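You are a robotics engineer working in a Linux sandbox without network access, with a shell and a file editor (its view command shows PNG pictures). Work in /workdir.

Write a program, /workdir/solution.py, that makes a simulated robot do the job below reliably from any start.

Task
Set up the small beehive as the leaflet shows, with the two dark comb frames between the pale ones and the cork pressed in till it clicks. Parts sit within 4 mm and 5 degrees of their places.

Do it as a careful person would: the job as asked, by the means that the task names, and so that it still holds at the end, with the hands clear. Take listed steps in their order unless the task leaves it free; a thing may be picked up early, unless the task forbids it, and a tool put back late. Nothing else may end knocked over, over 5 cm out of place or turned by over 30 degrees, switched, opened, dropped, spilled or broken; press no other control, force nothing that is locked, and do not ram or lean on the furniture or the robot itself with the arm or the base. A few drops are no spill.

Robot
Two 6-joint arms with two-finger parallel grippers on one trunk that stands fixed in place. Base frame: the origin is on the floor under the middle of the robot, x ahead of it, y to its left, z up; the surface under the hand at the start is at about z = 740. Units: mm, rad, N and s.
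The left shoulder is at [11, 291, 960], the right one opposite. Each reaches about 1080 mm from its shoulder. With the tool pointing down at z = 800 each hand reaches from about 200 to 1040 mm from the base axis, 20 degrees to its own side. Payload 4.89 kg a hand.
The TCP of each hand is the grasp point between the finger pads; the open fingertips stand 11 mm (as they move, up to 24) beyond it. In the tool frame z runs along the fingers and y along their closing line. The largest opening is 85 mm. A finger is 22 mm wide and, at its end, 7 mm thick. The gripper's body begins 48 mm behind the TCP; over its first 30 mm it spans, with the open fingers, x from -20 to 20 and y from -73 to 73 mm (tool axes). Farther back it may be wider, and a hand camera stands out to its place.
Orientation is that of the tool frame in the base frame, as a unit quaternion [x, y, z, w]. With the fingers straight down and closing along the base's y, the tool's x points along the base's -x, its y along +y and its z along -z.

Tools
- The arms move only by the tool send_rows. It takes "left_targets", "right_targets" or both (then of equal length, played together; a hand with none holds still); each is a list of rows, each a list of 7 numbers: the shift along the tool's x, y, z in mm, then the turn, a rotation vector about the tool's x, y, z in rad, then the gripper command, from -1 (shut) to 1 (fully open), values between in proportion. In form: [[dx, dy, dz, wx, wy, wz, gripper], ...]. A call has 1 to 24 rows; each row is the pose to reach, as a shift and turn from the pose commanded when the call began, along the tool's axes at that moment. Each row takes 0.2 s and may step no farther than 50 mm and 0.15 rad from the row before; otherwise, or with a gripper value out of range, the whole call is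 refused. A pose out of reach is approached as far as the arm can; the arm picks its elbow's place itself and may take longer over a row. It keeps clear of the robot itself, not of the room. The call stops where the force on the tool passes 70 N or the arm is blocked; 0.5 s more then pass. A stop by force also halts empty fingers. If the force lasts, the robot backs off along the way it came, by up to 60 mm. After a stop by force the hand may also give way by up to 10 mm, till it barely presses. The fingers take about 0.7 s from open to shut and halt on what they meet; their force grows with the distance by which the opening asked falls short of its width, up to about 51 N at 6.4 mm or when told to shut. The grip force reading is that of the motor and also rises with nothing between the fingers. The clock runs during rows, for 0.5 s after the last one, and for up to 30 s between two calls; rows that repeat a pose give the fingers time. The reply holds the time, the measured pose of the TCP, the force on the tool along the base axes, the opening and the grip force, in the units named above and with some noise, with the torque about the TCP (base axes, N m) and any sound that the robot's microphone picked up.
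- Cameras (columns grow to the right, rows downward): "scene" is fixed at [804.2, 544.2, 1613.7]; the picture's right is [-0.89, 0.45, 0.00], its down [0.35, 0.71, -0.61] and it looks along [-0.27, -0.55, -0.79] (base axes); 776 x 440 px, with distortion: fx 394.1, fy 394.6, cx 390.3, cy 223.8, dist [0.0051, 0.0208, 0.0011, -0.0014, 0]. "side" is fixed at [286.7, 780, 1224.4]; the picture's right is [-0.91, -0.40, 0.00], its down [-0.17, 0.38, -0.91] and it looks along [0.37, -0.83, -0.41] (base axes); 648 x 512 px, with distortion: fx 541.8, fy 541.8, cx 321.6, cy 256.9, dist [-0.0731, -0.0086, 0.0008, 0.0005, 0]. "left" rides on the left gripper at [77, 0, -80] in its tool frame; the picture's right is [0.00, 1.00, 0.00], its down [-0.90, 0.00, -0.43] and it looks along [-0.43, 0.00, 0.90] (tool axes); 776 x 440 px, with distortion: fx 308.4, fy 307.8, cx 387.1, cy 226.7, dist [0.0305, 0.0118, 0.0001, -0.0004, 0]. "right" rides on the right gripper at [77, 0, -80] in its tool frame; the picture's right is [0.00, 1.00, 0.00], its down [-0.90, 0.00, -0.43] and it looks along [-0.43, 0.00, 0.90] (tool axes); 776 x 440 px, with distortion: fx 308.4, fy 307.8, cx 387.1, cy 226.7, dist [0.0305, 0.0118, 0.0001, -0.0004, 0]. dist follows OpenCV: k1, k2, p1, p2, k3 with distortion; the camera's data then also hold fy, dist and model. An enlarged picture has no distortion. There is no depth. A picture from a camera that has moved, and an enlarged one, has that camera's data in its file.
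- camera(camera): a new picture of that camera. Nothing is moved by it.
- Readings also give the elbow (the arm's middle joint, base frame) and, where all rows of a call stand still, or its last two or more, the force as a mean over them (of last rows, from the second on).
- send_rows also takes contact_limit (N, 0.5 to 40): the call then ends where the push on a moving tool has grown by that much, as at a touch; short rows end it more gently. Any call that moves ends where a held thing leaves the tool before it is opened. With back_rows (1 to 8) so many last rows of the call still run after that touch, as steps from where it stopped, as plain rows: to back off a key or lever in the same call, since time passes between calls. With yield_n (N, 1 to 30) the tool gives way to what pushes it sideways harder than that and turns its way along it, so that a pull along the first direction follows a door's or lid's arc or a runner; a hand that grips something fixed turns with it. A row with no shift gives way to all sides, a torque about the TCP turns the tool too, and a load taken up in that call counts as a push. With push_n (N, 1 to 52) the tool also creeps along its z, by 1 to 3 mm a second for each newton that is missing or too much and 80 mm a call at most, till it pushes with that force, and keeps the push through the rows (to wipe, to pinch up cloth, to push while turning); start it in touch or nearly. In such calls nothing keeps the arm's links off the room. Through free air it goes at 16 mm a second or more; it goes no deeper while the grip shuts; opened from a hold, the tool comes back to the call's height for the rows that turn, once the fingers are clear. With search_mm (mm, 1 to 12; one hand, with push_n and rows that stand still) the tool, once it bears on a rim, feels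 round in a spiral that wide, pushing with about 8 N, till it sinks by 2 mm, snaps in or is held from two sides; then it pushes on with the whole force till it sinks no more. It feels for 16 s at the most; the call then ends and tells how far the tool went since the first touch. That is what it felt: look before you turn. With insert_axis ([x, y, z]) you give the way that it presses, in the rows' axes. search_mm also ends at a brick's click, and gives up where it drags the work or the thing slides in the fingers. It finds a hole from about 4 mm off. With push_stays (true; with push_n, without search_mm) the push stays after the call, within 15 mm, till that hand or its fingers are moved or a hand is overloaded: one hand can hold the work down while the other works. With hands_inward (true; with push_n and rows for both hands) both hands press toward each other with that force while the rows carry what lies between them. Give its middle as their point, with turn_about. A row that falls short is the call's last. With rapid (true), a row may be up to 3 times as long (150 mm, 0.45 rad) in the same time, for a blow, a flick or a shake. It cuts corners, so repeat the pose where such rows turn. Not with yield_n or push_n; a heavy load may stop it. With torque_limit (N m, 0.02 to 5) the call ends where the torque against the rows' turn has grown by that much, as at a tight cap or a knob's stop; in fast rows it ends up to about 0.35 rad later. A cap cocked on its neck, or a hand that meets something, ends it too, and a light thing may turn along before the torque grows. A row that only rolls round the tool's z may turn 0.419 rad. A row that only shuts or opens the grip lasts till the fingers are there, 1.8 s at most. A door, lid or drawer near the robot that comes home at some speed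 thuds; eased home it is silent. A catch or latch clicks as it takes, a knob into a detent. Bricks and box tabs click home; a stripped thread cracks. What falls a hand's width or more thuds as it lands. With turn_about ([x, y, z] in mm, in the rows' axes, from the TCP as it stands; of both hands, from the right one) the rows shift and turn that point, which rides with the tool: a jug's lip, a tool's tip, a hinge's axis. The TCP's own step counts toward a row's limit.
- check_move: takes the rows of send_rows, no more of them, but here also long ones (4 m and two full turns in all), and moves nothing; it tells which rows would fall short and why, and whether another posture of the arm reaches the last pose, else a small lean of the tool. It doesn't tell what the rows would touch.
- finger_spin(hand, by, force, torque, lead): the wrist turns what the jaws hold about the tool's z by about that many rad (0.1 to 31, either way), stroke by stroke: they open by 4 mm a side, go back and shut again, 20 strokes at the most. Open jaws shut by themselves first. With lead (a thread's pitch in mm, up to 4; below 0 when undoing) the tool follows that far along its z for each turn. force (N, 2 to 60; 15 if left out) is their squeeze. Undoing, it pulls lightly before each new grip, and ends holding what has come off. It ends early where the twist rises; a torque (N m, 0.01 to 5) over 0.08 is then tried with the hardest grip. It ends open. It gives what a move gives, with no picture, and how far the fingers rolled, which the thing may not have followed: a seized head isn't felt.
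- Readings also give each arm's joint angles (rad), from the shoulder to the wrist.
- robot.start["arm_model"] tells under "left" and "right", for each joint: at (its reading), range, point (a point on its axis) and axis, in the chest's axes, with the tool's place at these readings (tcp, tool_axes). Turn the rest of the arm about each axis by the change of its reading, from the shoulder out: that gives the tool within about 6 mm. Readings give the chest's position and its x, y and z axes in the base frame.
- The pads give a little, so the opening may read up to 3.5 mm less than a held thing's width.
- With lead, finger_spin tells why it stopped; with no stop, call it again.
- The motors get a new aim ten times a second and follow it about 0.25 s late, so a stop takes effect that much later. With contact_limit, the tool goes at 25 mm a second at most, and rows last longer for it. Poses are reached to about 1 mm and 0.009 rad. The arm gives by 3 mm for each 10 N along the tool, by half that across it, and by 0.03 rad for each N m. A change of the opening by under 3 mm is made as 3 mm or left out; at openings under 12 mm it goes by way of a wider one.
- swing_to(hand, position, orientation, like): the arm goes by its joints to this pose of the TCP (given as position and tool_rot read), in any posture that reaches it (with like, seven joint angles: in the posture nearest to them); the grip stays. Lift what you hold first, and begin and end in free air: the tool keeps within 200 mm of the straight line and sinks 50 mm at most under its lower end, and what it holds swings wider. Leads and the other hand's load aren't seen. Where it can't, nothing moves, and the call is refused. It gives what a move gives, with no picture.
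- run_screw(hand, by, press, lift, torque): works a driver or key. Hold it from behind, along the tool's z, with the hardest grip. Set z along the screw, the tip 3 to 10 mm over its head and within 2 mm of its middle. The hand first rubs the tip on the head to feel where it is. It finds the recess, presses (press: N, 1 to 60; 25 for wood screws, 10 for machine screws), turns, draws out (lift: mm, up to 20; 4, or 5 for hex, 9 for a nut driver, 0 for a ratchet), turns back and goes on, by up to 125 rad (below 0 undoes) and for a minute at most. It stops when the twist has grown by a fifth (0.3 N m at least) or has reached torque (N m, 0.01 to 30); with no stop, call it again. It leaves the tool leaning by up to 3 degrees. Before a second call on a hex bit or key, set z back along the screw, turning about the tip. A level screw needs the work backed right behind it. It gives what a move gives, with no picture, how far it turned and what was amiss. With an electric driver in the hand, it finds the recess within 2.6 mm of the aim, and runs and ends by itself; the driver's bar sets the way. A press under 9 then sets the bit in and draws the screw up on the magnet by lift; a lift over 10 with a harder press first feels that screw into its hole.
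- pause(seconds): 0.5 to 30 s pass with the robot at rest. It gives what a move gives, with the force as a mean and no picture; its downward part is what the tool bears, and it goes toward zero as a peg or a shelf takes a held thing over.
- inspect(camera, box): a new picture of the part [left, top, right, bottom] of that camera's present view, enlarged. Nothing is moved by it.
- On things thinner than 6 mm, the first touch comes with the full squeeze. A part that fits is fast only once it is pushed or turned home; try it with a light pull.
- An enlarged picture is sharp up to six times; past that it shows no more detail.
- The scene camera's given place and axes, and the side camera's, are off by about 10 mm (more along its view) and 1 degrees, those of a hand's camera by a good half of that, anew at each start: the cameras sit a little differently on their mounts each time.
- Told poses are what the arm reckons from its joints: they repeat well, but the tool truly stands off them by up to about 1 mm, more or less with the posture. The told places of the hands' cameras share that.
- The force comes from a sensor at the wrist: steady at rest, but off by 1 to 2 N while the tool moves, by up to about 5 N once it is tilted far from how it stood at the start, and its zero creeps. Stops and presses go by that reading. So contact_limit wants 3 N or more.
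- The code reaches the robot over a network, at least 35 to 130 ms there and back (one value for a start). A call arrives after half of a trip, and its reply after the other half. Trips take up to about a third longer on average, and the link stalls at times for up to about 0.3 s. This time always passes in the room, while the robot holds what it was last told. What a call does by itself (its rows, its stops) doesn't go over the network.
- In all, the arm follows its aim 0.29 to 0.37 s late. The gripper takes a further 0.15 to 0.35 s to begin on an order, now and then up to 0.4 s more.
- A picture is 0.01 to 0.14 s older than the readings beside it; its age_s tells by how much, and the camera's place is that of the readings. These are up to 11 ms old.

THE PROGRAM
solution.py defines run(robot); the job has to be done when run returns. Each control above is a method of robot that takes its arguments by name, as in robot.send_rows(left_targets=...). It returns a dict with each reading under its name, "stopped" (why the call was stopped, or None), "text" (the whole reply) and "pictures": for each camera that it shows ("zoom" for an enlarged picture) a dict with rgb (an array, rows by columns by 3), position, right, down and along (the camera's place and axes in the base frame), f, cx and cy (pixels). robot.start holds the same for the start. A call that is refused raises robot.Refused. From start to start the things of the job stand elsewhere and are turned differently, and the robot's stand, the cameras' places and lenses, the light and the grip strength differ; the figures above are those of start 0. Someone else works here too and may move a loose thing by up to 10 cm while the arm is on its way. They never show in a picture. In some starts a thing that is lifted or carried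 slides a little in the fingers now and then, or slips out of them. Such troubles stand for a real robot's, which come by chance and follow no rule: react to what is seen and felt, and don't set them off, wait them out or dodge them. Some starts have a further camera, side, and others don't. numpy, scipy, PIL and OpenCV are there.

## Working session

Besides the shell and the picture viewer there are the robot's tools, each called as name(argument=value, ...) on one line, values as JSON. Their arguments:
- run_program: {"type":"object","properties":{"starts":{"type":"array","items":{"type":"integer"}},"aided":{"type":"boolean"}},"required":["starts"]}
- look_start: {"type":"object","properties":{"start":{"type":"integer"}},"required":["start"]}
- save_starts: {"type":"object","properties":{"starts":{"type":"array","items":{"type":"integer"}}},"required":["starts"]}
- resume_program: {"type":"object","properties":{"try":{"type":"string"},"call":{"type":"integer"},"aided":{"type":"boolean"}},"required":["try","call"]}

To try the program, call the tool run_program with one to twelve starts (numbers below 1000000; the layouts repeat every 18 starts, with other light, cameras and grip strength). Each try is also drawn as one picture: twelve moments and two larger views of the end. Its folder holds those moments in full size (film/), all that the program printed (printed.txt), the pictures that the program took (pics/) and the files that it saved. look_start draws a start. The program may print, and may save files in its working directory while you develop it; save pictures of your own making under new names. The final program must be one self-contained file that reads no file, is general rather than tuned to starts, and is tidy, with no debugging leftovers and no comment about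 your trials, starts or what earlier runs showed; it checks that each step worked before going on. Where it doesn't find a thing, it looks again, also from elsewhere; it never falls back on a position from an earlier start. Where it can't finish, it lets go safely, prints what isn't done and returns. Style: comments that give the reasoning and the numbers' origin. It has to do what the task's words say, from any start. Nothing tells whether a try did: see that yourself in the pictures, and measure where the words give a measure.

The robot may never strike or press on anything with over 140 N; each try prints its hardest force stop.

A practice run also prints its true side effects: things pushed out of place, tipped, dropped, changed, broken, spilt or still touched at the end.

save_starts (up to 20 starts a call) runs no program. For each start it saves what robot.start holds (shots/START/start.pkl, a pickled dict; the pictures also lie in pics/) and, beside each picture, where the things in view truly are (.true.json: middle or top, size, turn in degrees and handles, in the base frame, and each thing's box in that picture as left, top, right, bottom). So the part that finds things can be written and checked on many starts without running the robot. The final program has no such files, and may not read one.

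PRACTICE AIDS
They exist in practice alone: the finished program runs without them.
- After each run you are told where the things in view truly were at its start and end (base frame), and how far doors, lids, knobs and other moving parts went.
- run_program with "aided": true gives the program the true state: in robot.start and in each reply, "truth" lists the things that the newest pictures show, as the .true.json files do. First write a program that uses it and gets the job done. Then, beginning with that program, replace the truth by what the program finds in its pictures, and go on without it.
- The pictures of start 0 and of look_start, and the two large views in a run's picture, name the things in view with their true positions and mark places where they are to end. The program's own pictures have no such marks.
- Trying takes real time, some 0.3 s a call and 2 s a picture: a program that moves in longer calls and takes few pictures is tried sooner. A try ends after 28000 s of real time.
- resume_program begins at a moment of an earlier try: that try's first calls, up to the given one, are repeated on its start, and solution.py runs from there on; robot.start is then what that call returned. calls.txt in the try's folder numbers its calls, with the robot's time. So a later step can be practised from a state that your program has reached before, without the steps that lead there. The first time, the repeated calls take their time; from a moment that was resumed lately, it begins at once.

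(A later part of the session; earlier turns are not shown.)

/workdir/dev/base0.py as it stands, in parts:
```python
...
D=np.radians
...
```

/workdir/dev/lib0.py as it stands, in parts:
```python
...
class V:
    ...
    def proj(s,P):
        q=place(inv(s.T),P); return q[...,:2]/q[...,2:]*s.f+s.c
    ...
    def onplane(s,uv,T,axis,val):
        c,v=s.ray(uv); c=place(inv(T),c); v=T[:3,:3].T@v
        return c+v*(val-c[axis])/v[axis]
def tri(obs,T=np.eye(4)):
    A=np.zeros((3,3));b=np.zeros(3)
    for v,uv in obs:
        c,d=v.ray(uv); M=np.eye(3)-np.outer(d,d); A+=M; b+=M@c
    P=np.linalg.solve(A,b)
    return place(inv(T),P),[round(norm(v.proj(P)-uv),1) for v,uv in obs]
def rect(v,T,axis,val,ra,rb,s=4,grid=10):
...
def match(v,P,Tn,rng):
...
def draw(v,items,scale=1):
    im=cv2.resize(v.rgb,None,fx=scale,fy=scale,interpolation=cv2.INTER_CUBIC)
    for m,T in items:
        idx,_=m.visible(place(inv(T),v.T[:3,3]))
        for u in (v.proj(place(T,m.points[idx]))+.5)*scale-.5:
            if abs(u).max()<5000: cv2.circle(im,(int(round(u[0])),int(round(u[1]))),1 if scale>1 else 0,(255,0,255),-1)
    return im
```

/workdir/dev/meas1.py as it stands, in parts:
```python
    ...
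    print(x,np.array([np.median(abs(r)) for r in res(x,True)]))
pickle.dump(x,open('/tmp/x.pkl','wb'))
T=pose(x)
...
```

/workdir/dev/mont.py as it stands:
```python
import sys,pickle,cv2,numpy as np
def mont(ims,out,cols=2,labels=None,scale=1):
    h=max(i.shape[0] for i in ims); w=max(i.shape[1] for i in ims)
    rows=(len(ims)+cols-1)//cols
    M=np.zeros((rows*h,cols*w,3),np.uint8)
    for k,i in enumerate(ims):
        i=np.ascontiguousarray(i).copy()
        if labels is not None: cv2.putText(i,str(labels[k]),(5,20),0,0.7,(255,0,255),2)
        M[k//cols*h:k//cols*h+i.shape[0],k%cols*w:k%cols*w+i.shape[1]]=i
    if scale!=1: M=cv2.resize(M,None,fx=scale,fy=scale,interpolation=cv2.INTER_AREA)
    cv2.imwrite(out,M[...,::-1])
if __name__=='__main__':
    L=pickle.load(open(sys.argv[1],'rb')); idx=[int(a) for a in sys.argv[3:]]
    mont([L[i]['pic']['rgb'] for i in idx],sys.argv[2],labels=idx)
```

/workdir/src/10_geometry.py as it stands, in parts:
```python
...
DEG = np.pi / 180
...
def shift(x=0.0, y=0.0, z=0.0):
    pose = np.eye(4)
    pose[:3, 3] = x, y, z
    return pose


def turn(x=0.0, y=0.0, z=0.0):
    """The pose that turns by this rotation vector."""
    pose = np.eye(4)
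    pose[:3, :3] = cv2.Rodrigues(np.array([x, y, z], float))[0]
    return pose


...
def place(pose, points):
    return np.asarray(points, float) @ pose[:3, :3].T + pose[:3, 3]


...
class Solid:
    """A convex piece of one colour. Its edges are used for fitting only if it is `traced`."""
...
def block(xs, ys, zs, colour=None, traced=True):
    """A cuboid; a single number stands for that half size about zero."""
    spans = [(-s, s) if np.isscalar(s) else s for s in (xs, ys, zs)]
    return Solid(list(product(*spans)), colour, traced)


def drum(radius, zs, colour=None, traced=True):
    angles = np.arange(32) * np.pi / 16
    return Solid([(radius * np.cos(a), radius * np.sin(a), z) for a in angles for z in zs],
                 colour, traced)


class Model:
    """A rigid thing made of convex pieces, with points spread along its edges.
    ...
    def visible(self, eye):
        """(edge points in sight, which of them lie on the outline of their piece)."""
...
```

View /workdir/pics/a.png

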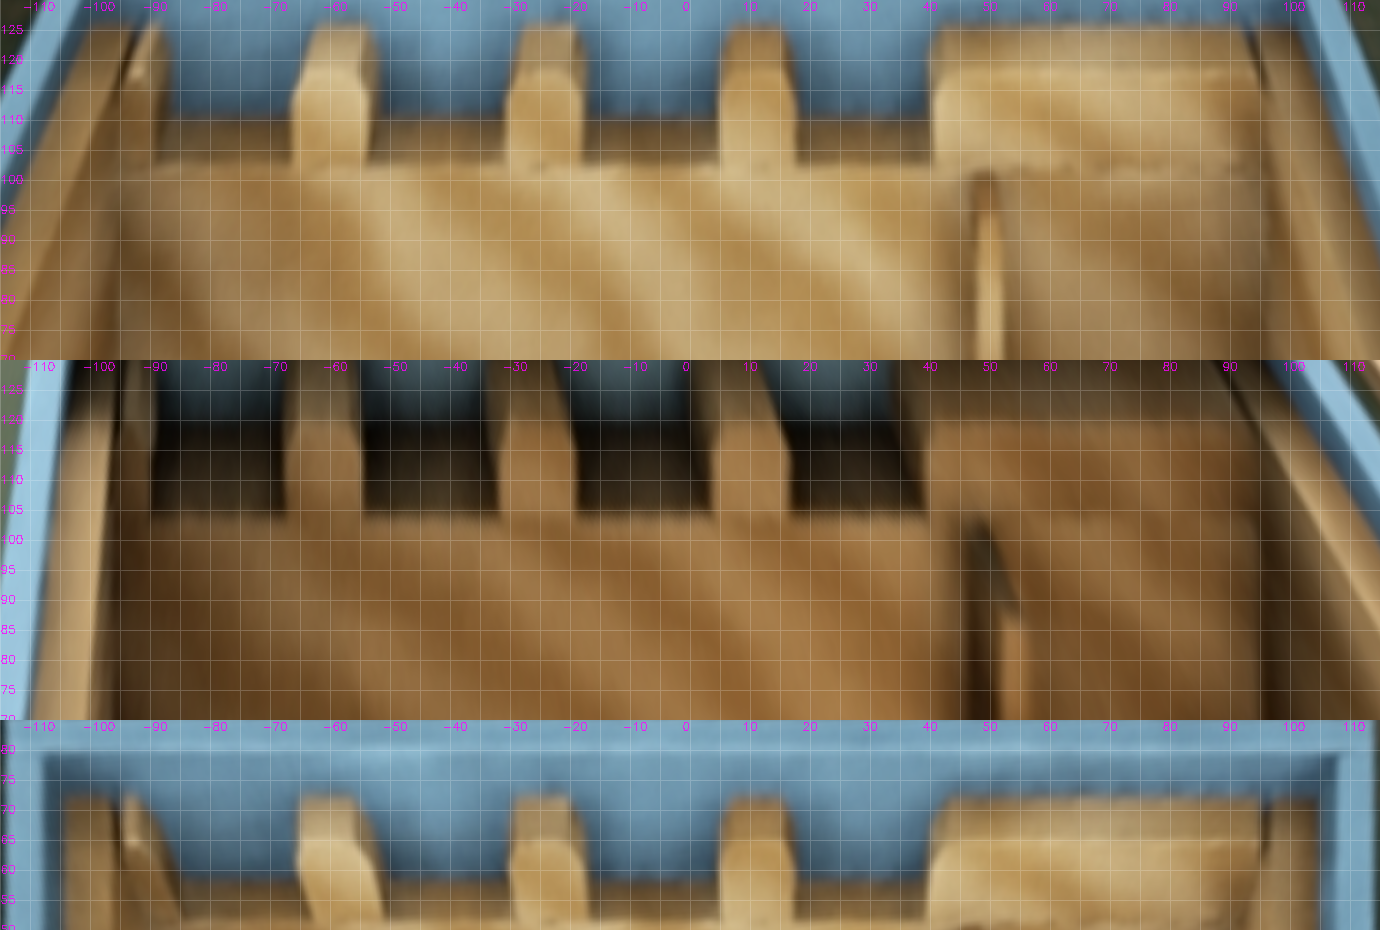

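```bash
cd /workdir; cat >> dev/lib0.py <<'E'
def pfit(build,par,views,free=None,ranges=(5,4,3,2,2),spacing=2,gmin=2.5,extra=()):
    """build(par)->(pose,[solids]); fits the dict par"""
    keys=[k for k in par if free is None or k in free]
    for rng in ranges:
        T,S=build(par); m=Model(S,spacing); D=[]
        C=np.vstack([s.corners for s in S])
        # express each sample by two corners
        W=np.zeros((len(m.points),len(C))); o=0; done=np.zeros(len(m.points),bool)
        for s in S:
            if s.traced:
              for a,b,n1,n2 in s.edges:
                ia=o+np.argmin(norm(s.corners-a,axis=1)); ib=o+np.argmin(norm(s.corners-b,axis=1))
                t=(m.points-a)@(b-a)/((b-a)@(b-a)); on=(norm(a+t[:,None]*(b-a)-m.points,axis=1)<1e-6)&(t>0)&(t<1)&~done
                W[on,ia]=1-t[on]; W[on,ib]=t[on]; done|=on
            o+=len(s.corners)
        for v in views:
            idx,o=m.visible(place(inv(T),v.T[:3,3]))
            q,n,ok,g=match(v,place(T,m.points[idx]),m.tangents[idx]@T[:3,:3].T,rng)
            ok&=g>gmin; D.append((v,W[idx][ok],q[ok],n[ok]))
        x0=np.array([par[k] for k in keys],float)
        def res(x,split=False):
            T,S=build({**par,**dict(zip(keys,x))}); C=place(T,np.vstack([s.corners for s in S]))
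            r=[((v.proj(w@C)-q)*n).sum(1) for v,w,q,n in D]
            return r if split else np.r_[np.concatenate(r),(x-x0)*.3]
        x=least_squares(res,x0,loss='cauchy',f_scale=.7,max_nfev=12,diff_step=None).x
        par={**par,**dict(zip(keys,x))}
    print({k:round(float(v),1) for k,v in par.items()},np.array([np.median(abs(r)) for r in res(x,True)]))
    T,S=build(par)
    return par,T,Model(S,spacing)
def load8():
    L=pickle.load(open('runs/004_start8/log.pkl','rb')); x=pickle.load(open('/tmp/x.pkl','rb'))
    return [V(l['pic'],x[:6] if l['hand']=='left' else x[6:12]) for l in L], shift(x[12],x[13],740)@turn(z=x[14]*DEG)
E
cp /tmp/x.pkl dev/x8.pkl; sed -i "s#/tmp/x.pkl#/workdir/dev/x8.pkl#" dev/lib0.py
cat > dev/meas2.py <<'E'
import sys; sys.path.insert(0,'dev')
from lib0 import *
Vs,TB=load8()
o=443
def t(name,obs,T=TB): 
    p,e=tri([(Vs[i],np.array(u)) for i,u in obs],T); print(name,p,np.array(e))
P=lambda k,u,v:(k,(u%776,v%443))
t('land outer a',[P(10,1030,587),P(11,263,954),P(12,1100,1162)])
t('land outer b',[P(10,1280,607),P(11,499,1037),P(12,1158,934)])
t('lip top a out',[P(10,1044,726),P(11,264,1166)])
t('lip top a in',[P(10,1091,729),P(11,305,1174)])
t('lip top b in',[P(10,1208,736),P(11,412,1211)])
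t('lip top b out',[P(10,1252,740),P(11,448,1216)])
t('lip foot a out',[P(10,1065,642),P(11,279,1015)])
t('lip foot a in',[P(10,1102,644),P(11,316,1027)])
t('gate',[P(14,970,297),P(15,274,772),P(16,961,688)],np.eye(4))
t('gate',[P(14,1104,408),P(15,422,782),P(16,999,755)],np.eye(4))
t('gate',[P(14,1196,41),P(15,310,528)],np.eye(4))
t('gate',[P(14,1319,143),P(15,491,552)],np.eye(4))
t('stand',[P(13,571,143),P(20,1029,1193)],np.eye(4))
t('stand',[P(13,706,191),P(20,1147,1047)],np.eye(4))
t('stand',[P(13,654,262),P(20,1295,1147)],np.eye(4))
t('roof',[P(21,535,106),P(22,1057,6)],np.eye(4))
t('roof',[P(21,558,224),P(22,1238,111)],np.eye(4))
t('roof handle',[P(21,501,210),P(22,1190,198)],np.eye(4))
t('roof handle',[P(21,501,237),P(22,1218,205)],np.eye(4))
a=rect(Vs[10],TB,1,-87,(-90,0),(0,80),6,5); b=rect(Vs[11],TB,1,-87,(-90,0),(0,80),6,5)
c=rect(Vs[10],TB,2,68,(-90,0),(-110,-70),8,5); d=rect(Vs[12],TB,2,68,(-90,0),(-110,-70),8,5)
mont([a,b,c,d],'pics/a.png')
E
python3 dev/meas2.py
```

```text
land outer a [  -2.81 -104.35    8.89] [0.9 2.2 1.1]
land outer b [ -82.58 -104.6     8.81] [1.8 0.8 1.1]
lip top a out [-15.28 -87.38  70.97] [0.7 0.7]
lip top a in [-27.44 -86.24  68.78] [0.2 0.2]
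lip top b in [-58.38 -89.25  73.66] [0.6 0.5]
lip top b out [-70.55 -87.55  70.67] [0.2 0.2]
lip foot a out [-14.73 -87.65  12.58] [0.2 0.2]
lip foot a in [-26.68 -88.15  13.04] [0.2 0.2]
gate [658.42 494.25 765.77] [1.2 0.8 1.1]
gate [683.35 525.07 765.98] [2.  1.7 0.9]
gate [594.56 546.1  741.85] [0.8 0.9]
gate [620.2  576.84 743.24] [0.2 0.2]
stand [727.17 279.02 754.51] [ 9.9 15.6]
stand [725.46 353.44 769.11] [3.2 6. ]
stand [773.98 350.31 775.31] [0.4 0.8]
roof [468.55 408.24 767.27] [0.4 0.6]
roof [564.61 410.35 810.43] [0.3 0.4]
roof handle [556.77 364.7  831.46] [1.  1.3]
roof handle [573.79 364.7  830.79] [0.2 0.2]
```

View /workdir/pics/a.png

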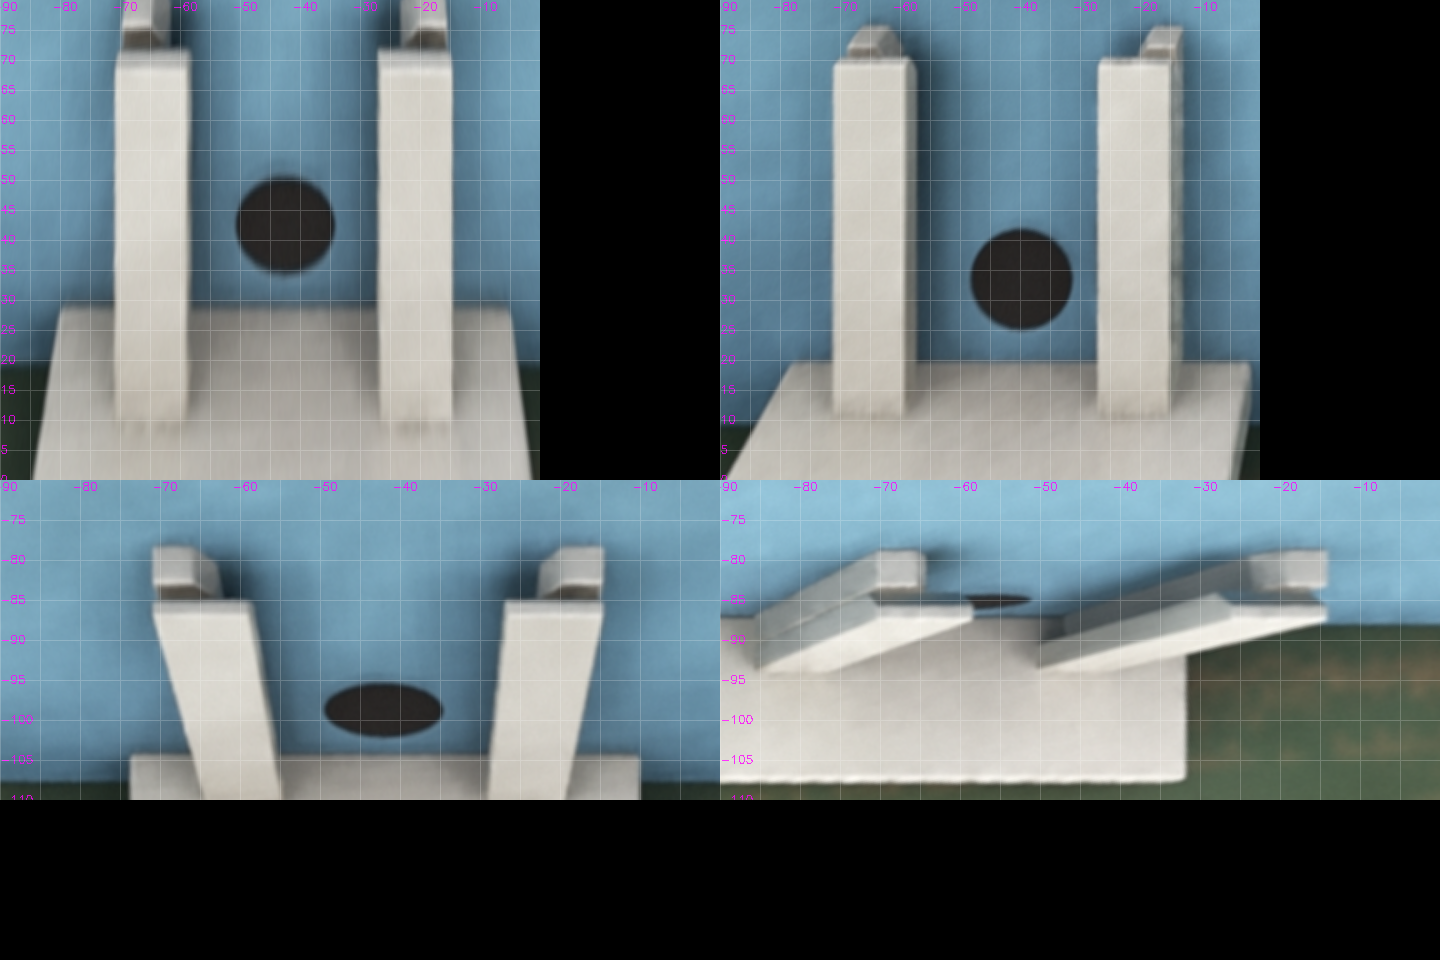

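```bash
cd /workdir; cat > dev/meas3.py <<'E'
import sys; sys.path.insert(0,'dev')
from lib0 import *
Vs,TB=load8(); out=[]
S=lambda *i:[Vs[k] for k in i]
def flat(p): return shift(p['x'],p['y'],740)@turn(z=p['a']*DEG)
def show(T,m,*i):
    for k in i: out.append(draw(Vs[k],[(m,T)]))
def guides(p):
    c=p['c']
    return TB,[block((c-p['lw'],c+p['lw']),(-p['ly'],-79),(0,p['lz']),'w'),block(111,79,(0,124))]+[block(sorted((c+s*p['i'],c+s*p['o'])),(-p['f'],-p['f']+3.5),(p['lz'],p['h']),'w') for s in(-1,1)]
pfit(guides,dict(c=-43,lw=40,ly=105,lz=10,i=15.5,o=28,f=88,h=70),S(10,11,12,1,3,5))
def liner(p):
    s=[block(111,(73,79),(0,124)),block(111,(-79,-73),(0,124)),block((105,111),79,(0,124)),block((-111,-105),79,(0,124))]
    s+=[block((p['e1'],105),73,(p['fl'],p['eh']),'w'),block((-105,-p['e0']),73,(p['fl'],p['eh']),'w')]
    for g in(-1,1):
        ys=sorted((g*p['iy'],g*73))
        s+=[block((-p['e0'],p['e1']),ys,(p['fl'],p['nz']),'w'),block((p['r0'],p['r1']),sorted((g*p['iy'],g*p['ry'])),(p['fl'],p['rz']),'w')]
        for k in range(3):
            c=p['t0']+k*p['pitch']; s+=[Solid([(c+d*w,y,z) for d in(-1,1) for y in ys for w,z in((p['tw'],p['nz']),(p['tw'],p['th']-6),(p['tt'],p['th']))],'w')]
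    s+=[block(p['e0'],p['iy'],(0,p['fl']),'w')]
    return TB,s
_,T,m=pfit(liner,dict(e1=97,e0=97,eh=116,fl=10,iy=65,nz=100,r0=48,r1=52,ry=59,rz=90,t0=-61,pitch=36,tw=6.2,tt=4,th=116),S(1,3,5,7,9),gmin=2); show(T,m,1)
def feeder(p):
    w,l,t,h=p['w'],p['l'],p['t'],p['h']
    return flat(p),[block(w,(l-t,l),(0,h),'g'),block(w,(-l,t-l),(0,h),'g'),block((w-t,w),l-t,(0,h),'g'),block((-w,t-w),l-t,(0,h),'g'),block(w-t,p['b'],(h-20,p['bh']),'g')]
_,T,m=pfit(feeder,dict(x=778,y=186,a=17,w=22,l=63.5,t=3,h=100,b=5,bh=100),S(13,1,19,20,4),free='x y a w l t h b bh'.split()); show(T,m,13)
def gate(p):
    return shift(p['x'],p['y'],p['z'])@turn(z=p['a']*DEG)@turn(x=p['t']*DEG),[Solid([(s*w,y,z) for s in(-1,1) for y in(0,-p['th']) for w,z in((20-p['ch'],0),(20,p['ch']),(20,88))],'y'),block(p['kw'],(-22,-p['th']),(p['k0'],p['k1']),'y')]
_,T,m=pfit(gate,dict(x=604.5,y=564,z=743.5,a=51,t=75,th=4,ch=3,kw=10,k0=68,k1=88),S(14,15,16,21),ranges=(10,7,5,3,2)); show(T,m,16)
def cork(p):
    a=np.arange(32)*np.pi/16
    return flat(p),[drum(p['r0'],(0,p['h0']),'w'),Solid([(r*np.cos(t),r*np.sin(t),z) for t in a for r,z in((p['r1'],p['h0']),(p['r1'],p['h1']-1.5),(p['r1']-1.5,p['h1']))],'w')]
_,T,m=pfit(cork,dict(x=791,y=521,a=0,r0=13,h0=12,r1=17,h1=26),S(17,18,15,16),free='x y r0 h0 r1 h1'.split(),ranges=(12,8,5,4)); show(T,m,17)
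def stand(p): return flat(p),[block(p['w'],p['l'],(0,p['h']),'w')]
_,T,m=pfit(stand,dict(x=750,y=315,a=0,w=24,l=36,h=34),S(13,19,20,22),ranges=(14,10,7,5,3))
print(Vs[19].onplane((388,220),T,2,34))
def roof(p):
    s=[Solid([(x,g*y,z-d) for x in(-p['l'],p['l']) for y,z in((0,p['rz']),(p['w'],p['ez'])) for d in(0,p['th'])],'r') for g in(-1,1)]
    return flat(p),s+[block(p['hl'],p['hw'],(p['rz']-4,p['hz']),'w'),block(p['sl'],p['sw'],(0,p['ez']),'w')]
_,T,m=pfit(roof,dict(x=567,y=285,a=-89,l=125,w=97,rz=70,ez=27,th=4,hl=80,hw=8,hz=92,sl=119,sw=87),S(21,22,0,2,6,8),ranges=(8,6,4,3,2)); show(T,m,22)
def board(p): return flat(p),[block(p['l'],p['w'],(0,p['h']),'w'),drum(p['r'],(p['h'],p['ch']),'w'),drum(p['ri'],(p['ch']-.01,p['ch']+.01),'w')]
_,T,m=pfit(board,dict(x=533,y=-314,a=-98,l=104,w=72,h=8,r=21,ri=13,ch=24),S(30,32,34,26)); show(T,m,32)
def fr(p): return flat(p),[block((p['p']*k-p['w'],p['p']*k+p['w']),p['l'],(p['b'],p['h']),'w') for k in range(4)]
_,T,m=pfit(fr,dict(x=710,y=-215,a=-90,p=50,w=11,l=72,h=104,b=92),S(24,26,28))
mont(out,'pics/a.png')
E
python3 dev/meas3.py
```

```text
{'c': -42.9, 'lw': 40.0, 'ly': 105.0, 'lz': 11.3, 'i': 15.9, 'o': 28.0, 'f': 87.5, 'h': 69.7} [0.34 0.23 0.43 0.36 0.38 0.48]
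{'e1': 96.9, 'e0': 96.9, 'eh': 115.4, 'fl': 12.4, 'iy': 64.8, 'nz': 100.9, 'r0': 47.0, 'r1': 51.2, 'ry': 58.2, 'rz': 99.5, 't0': -60.9, 'pitch': 36.0, 'tw': 6.5, 'tt': 4.6, 'th': 115.8} [0.26 0.33 0.39 0.19 0.29]
{'x': 778.2, 'y': 185.6, 'a': 16.8, 'w': 20.1, 'l': 62.4, 't': 0.0, 'h': 100.6, 'b': 6.2, 'bh': 100.6} [0.5  0.55 0.71 1.57 0.46]
{'x': 605.2, 'y': 563.1, 'z': 742.9, 'a': 50.7, 't': 74.5, 'th': 3.7, 'ch': 2.3, 'kw': 10.3, 'k0': 68.4, 'k1': 87.9} [0.38 0.59 0.42 0.45]
{'x': 791.0, 'y': 521.2, 'a': 0.0, 'r0': 12.8, 'h0': 13.3, 'r1': 17.0, 'h1': 25.8} [0.33 2.06 0.97 0.31]
{'x': 749.8, 'y': 310.1, 'a': 0.0, 'w': 25.0, 'l': 40.0, 'h': 34.6} [0.43 0.24 0.23 0.31]
[-15.98  29.48  34.  ]
{'x': 566.2, 'y': 284.9, 'a': -89.2, 'l': 125.4, 'w': 97.4, 'rz': 71.2, 'ez': 25.3, 'th': 3.0, 'hl': 79.9, 'hw': 8.9, 'hz': 91.0, 'sl': 118.8, 'sw': 86.6} [0.3  0.31 0.29 0.38 0.39 0.37]
{'x': 532.7, 'y': -314.5, 'a': -98.3, 'l': 104.7, 'w': 72.5, 'h': 6.8, 'r': 22.1, 'ri': 13.5, 'ch': 22.1} [0.2  0.14 0.78 0.92]
{'x': 709.5, 'y': -215.0, 'a': -90.1, 'p': 50.3, 'w': 10.9, 'l': 72.1, 'h': 102.7, 'b': 91.4} [0.4  0.17 0.51]
```

View /workdir/pics/a.png

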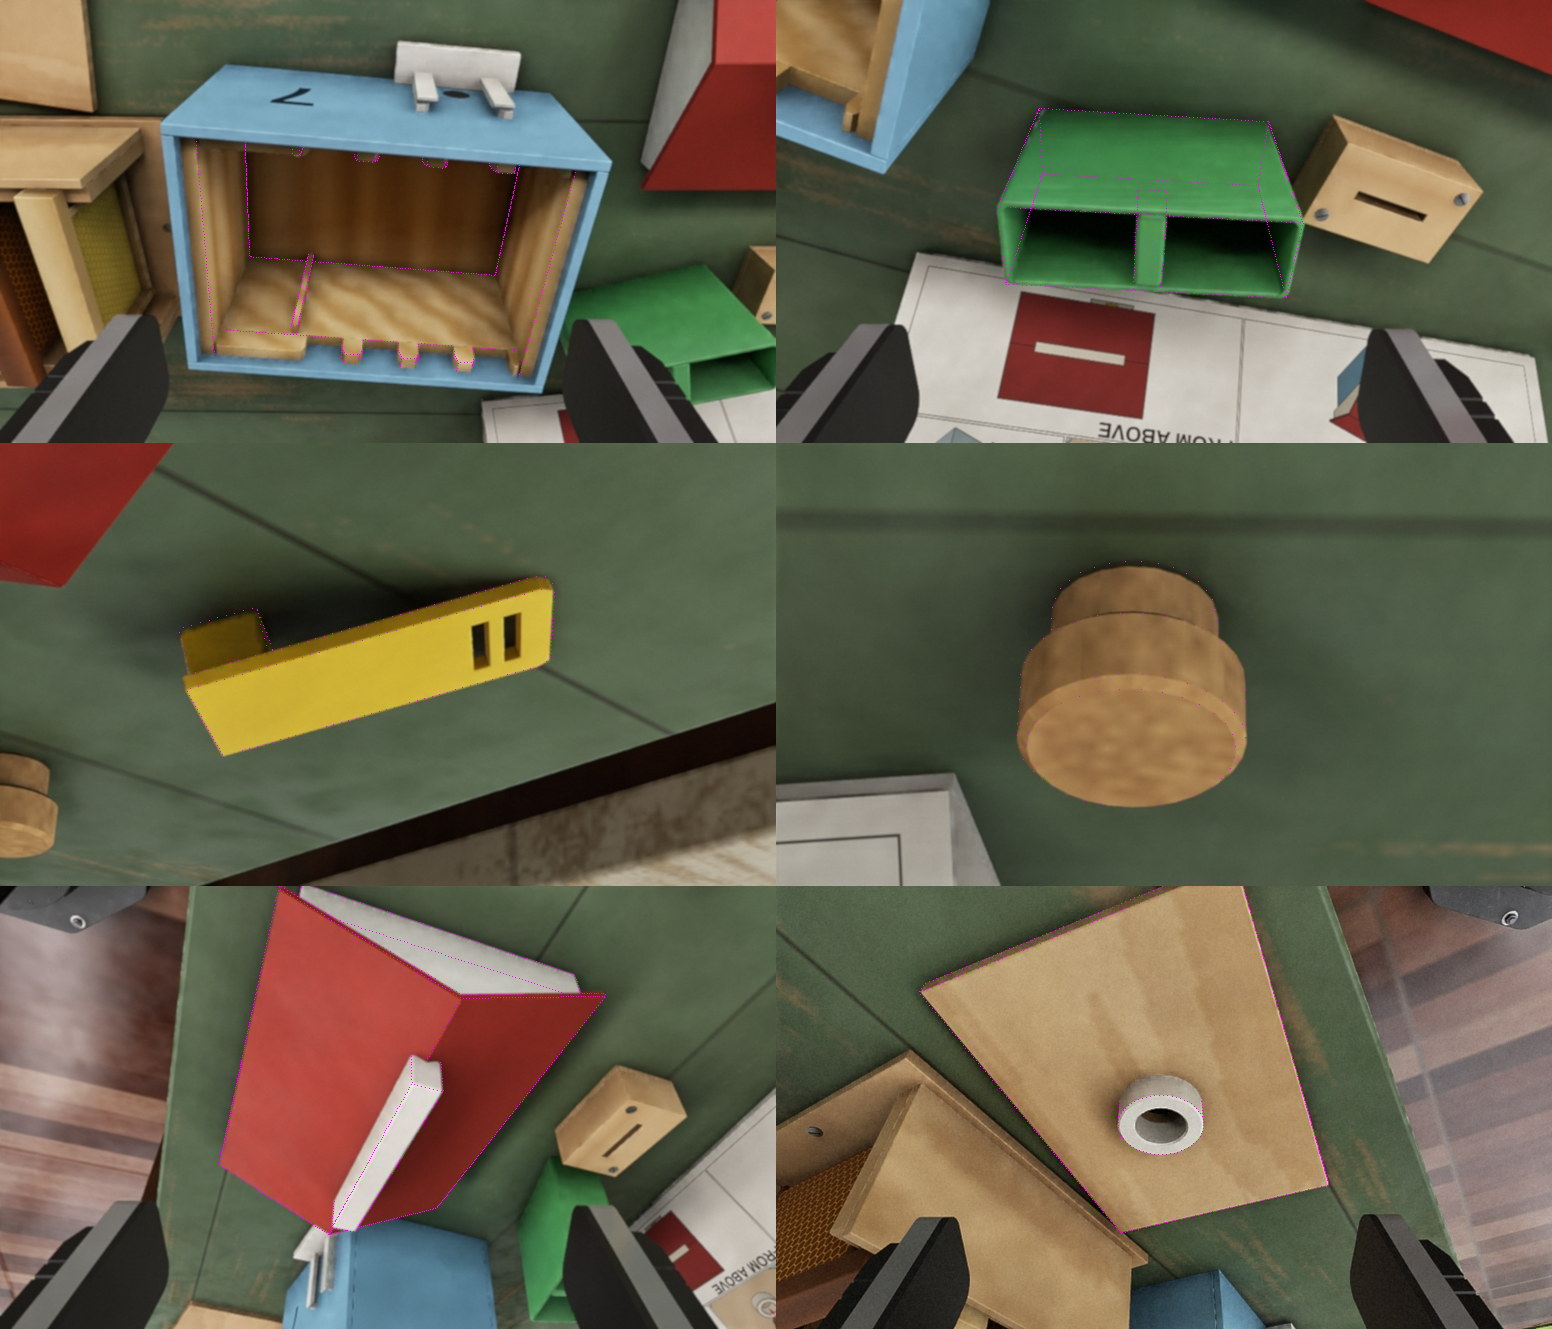

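```bash
cd /workdir; cat > dev/col.py <<'E'
import sys,json,os; sys.path.insert(0,'dev')
from lib0 import *
def truth(s):
    T={}
    for c in ['scene','side','left','right']:
        for t in json.load(open(f'shots/{s}/pics/000_{c}.true.json'))['things']: T[(t['name'],tuple(t['centre']))]=t
    return list(T.values())
R={}
for s in range(18):
    st=pickle.load(open(f'shots/{s}/start.pkl','rb'))
    for h in('left','right'):
        p=dict(st['pictures'][h]); K=np.array([[p['f'],0,p['cx']],[0,p['fy'],p['cy']],[0,0,1]])
        p['rgb']=cv2.undistort(p['rgb'],K,np.array(p['dist']))
        v=V(p,np.zeros(6)); im=cv2.GaussianBlur(v.rgb.astype(np.float32),(0,0),1)+4
        l=np.log(im); u=l[...,0]-l[...,1]; w=l[...,2]-l[...,1]; y=l.max(2)
        tab=(u<-.05)&(u>-.5)&(w<-.05)&(w>-.55)&(y>np.log(40))
        t=np.array([np.median(a[tab]) for a in(u,w,y)]); R.setdefault('table',[]).append(t)
        R.setdefault('tablepix',[]).extend((np.c_[u[tab],w[tab],y[tab]]-t)[::500])
        def add(n,T,P):
            for q in v.proj(place(T,P)):
                a,b=int(q[0]),int(q[1])
                if 5<a<770 and 5<b<280: R.setdefault(n,[]).append(np.array([u[b,a],w[b,a],y[b,a]])-t)
        for th in truth(s):
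            T=shift(*th['centre'][:2],740)@turn(z=th['yaw']*DEG); n=th['name']
            if 'frame' in n: add(n,T,[(0,k,104) for k in(-40,0,40)])
            if n=='crown board': add(n,T,[(a,b,8) for a in(-70,70) for b in(-40,0)])
            if n=='hive roof': add(n,T,[(a,b,42) for a in(-90,90) for b in(-60,60)]); add('handle',T,[(a,0,92) for a in(-40,0,40)])
            if n=='cork': add(n,T,[(0,0,24)])
            if n=='entrance gate': add(n,T,[(0,0,15),(0,-15,18)])
        hsv=cv2.cvtColor(v.rgb,cv2.COLOR_RGB2HSV)
        f=np.dstack([u,w,y])-t
        for n,m in(('feeder',(f[...,0]<-.3)&(f[...,1]<-.1)&(y>np.log(30))),('blue',(f[...,1]>.3)&(f[...,0]<.1)&(f[...,2]>.1))):
            m=cv2.erode(m.astype(np.uint8),np.ones((5,5)))>0
            R.setdefault(n,[]).extend(f[m][::200])
for n,a in R.items():
    a=np.array(a); print(f'{n:18s}',len(a),*[np.percentile(a[:,k],[1,10,50,90,99]) for k in range(3)])
E
python3 dev/col.py
```

```text
table              36 [-0.24 -0.19 -0.15 -0.12 -0.09] [-0.31 -0.28 -0.24 -0.21 -0.18] [4.48 4.51 4.61 4.7  4.81]
tablepix           7612 [-0.1  -0.03  0.    0.04  0.1 ] [-0.11 -0.03  0.    0.03  0.11] [-0.78 -0.37  0.    0.16  0.27]
foundation frame   112 [0.13 0.24 0.27 0.32 0.86] [-0.94 -0.16 -0.05  0.01  0.25] [-3.28  0.4   0.73  0.79  0.82]
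comb frame         97 [0.15 0.6  0.64 0.66 0.75] [-0.52 -0.26 -0.16 -0.09  0.23] [-3.31  0.05  0.15  0.34  0.42]
entrance gate      42 [0.15 0.24 0.31 0.39 0.45] [-1.32 -1.17 -0.99 -0.28  0.25] [-3.15  0.38  0.71  0.85  0.98]
crown board        49 [-0.17  0.26  0.3   0.33  0.37] [-0.14 -0.08 -0.02  0.04  0.42] [-3.27  0.31  0.67  0.73  0.8 ]
hive roof          65 [0.14 0.92 1.2  1.25 1.28] [-0.02  0.04  0.08  0.15  0.27] [-3.15  0.12  0.33  0.63  0.71]
handle             49 [0.13 0.15 0.16 0.19 0.21] [0.19 0.19 0.22 0.23 0.24] [0.66 0.72 0.81 0.86 0.88]
cork               17 [0.33 0.35 0.39 0.4  0.4 ] [-0.19 -0.18 -0.17 -0.15 -0.14] [0.52 0.55 0.65 0.72 0.79]
feeder             599 [-0.76 -0.64 -0.51 -0.42 -0.36] [-0.52 -0.42 -0.32 -0.24 -0.18] [-0.83 -0.45  0.1   0.45  0.55]
blue               2493 [-0.22 -0.19 -0.15 -0.    0.03] [0.34 0.36 0.39 0.44 0.46] [0.12 0.15 0.41 0.68 0.76]
```

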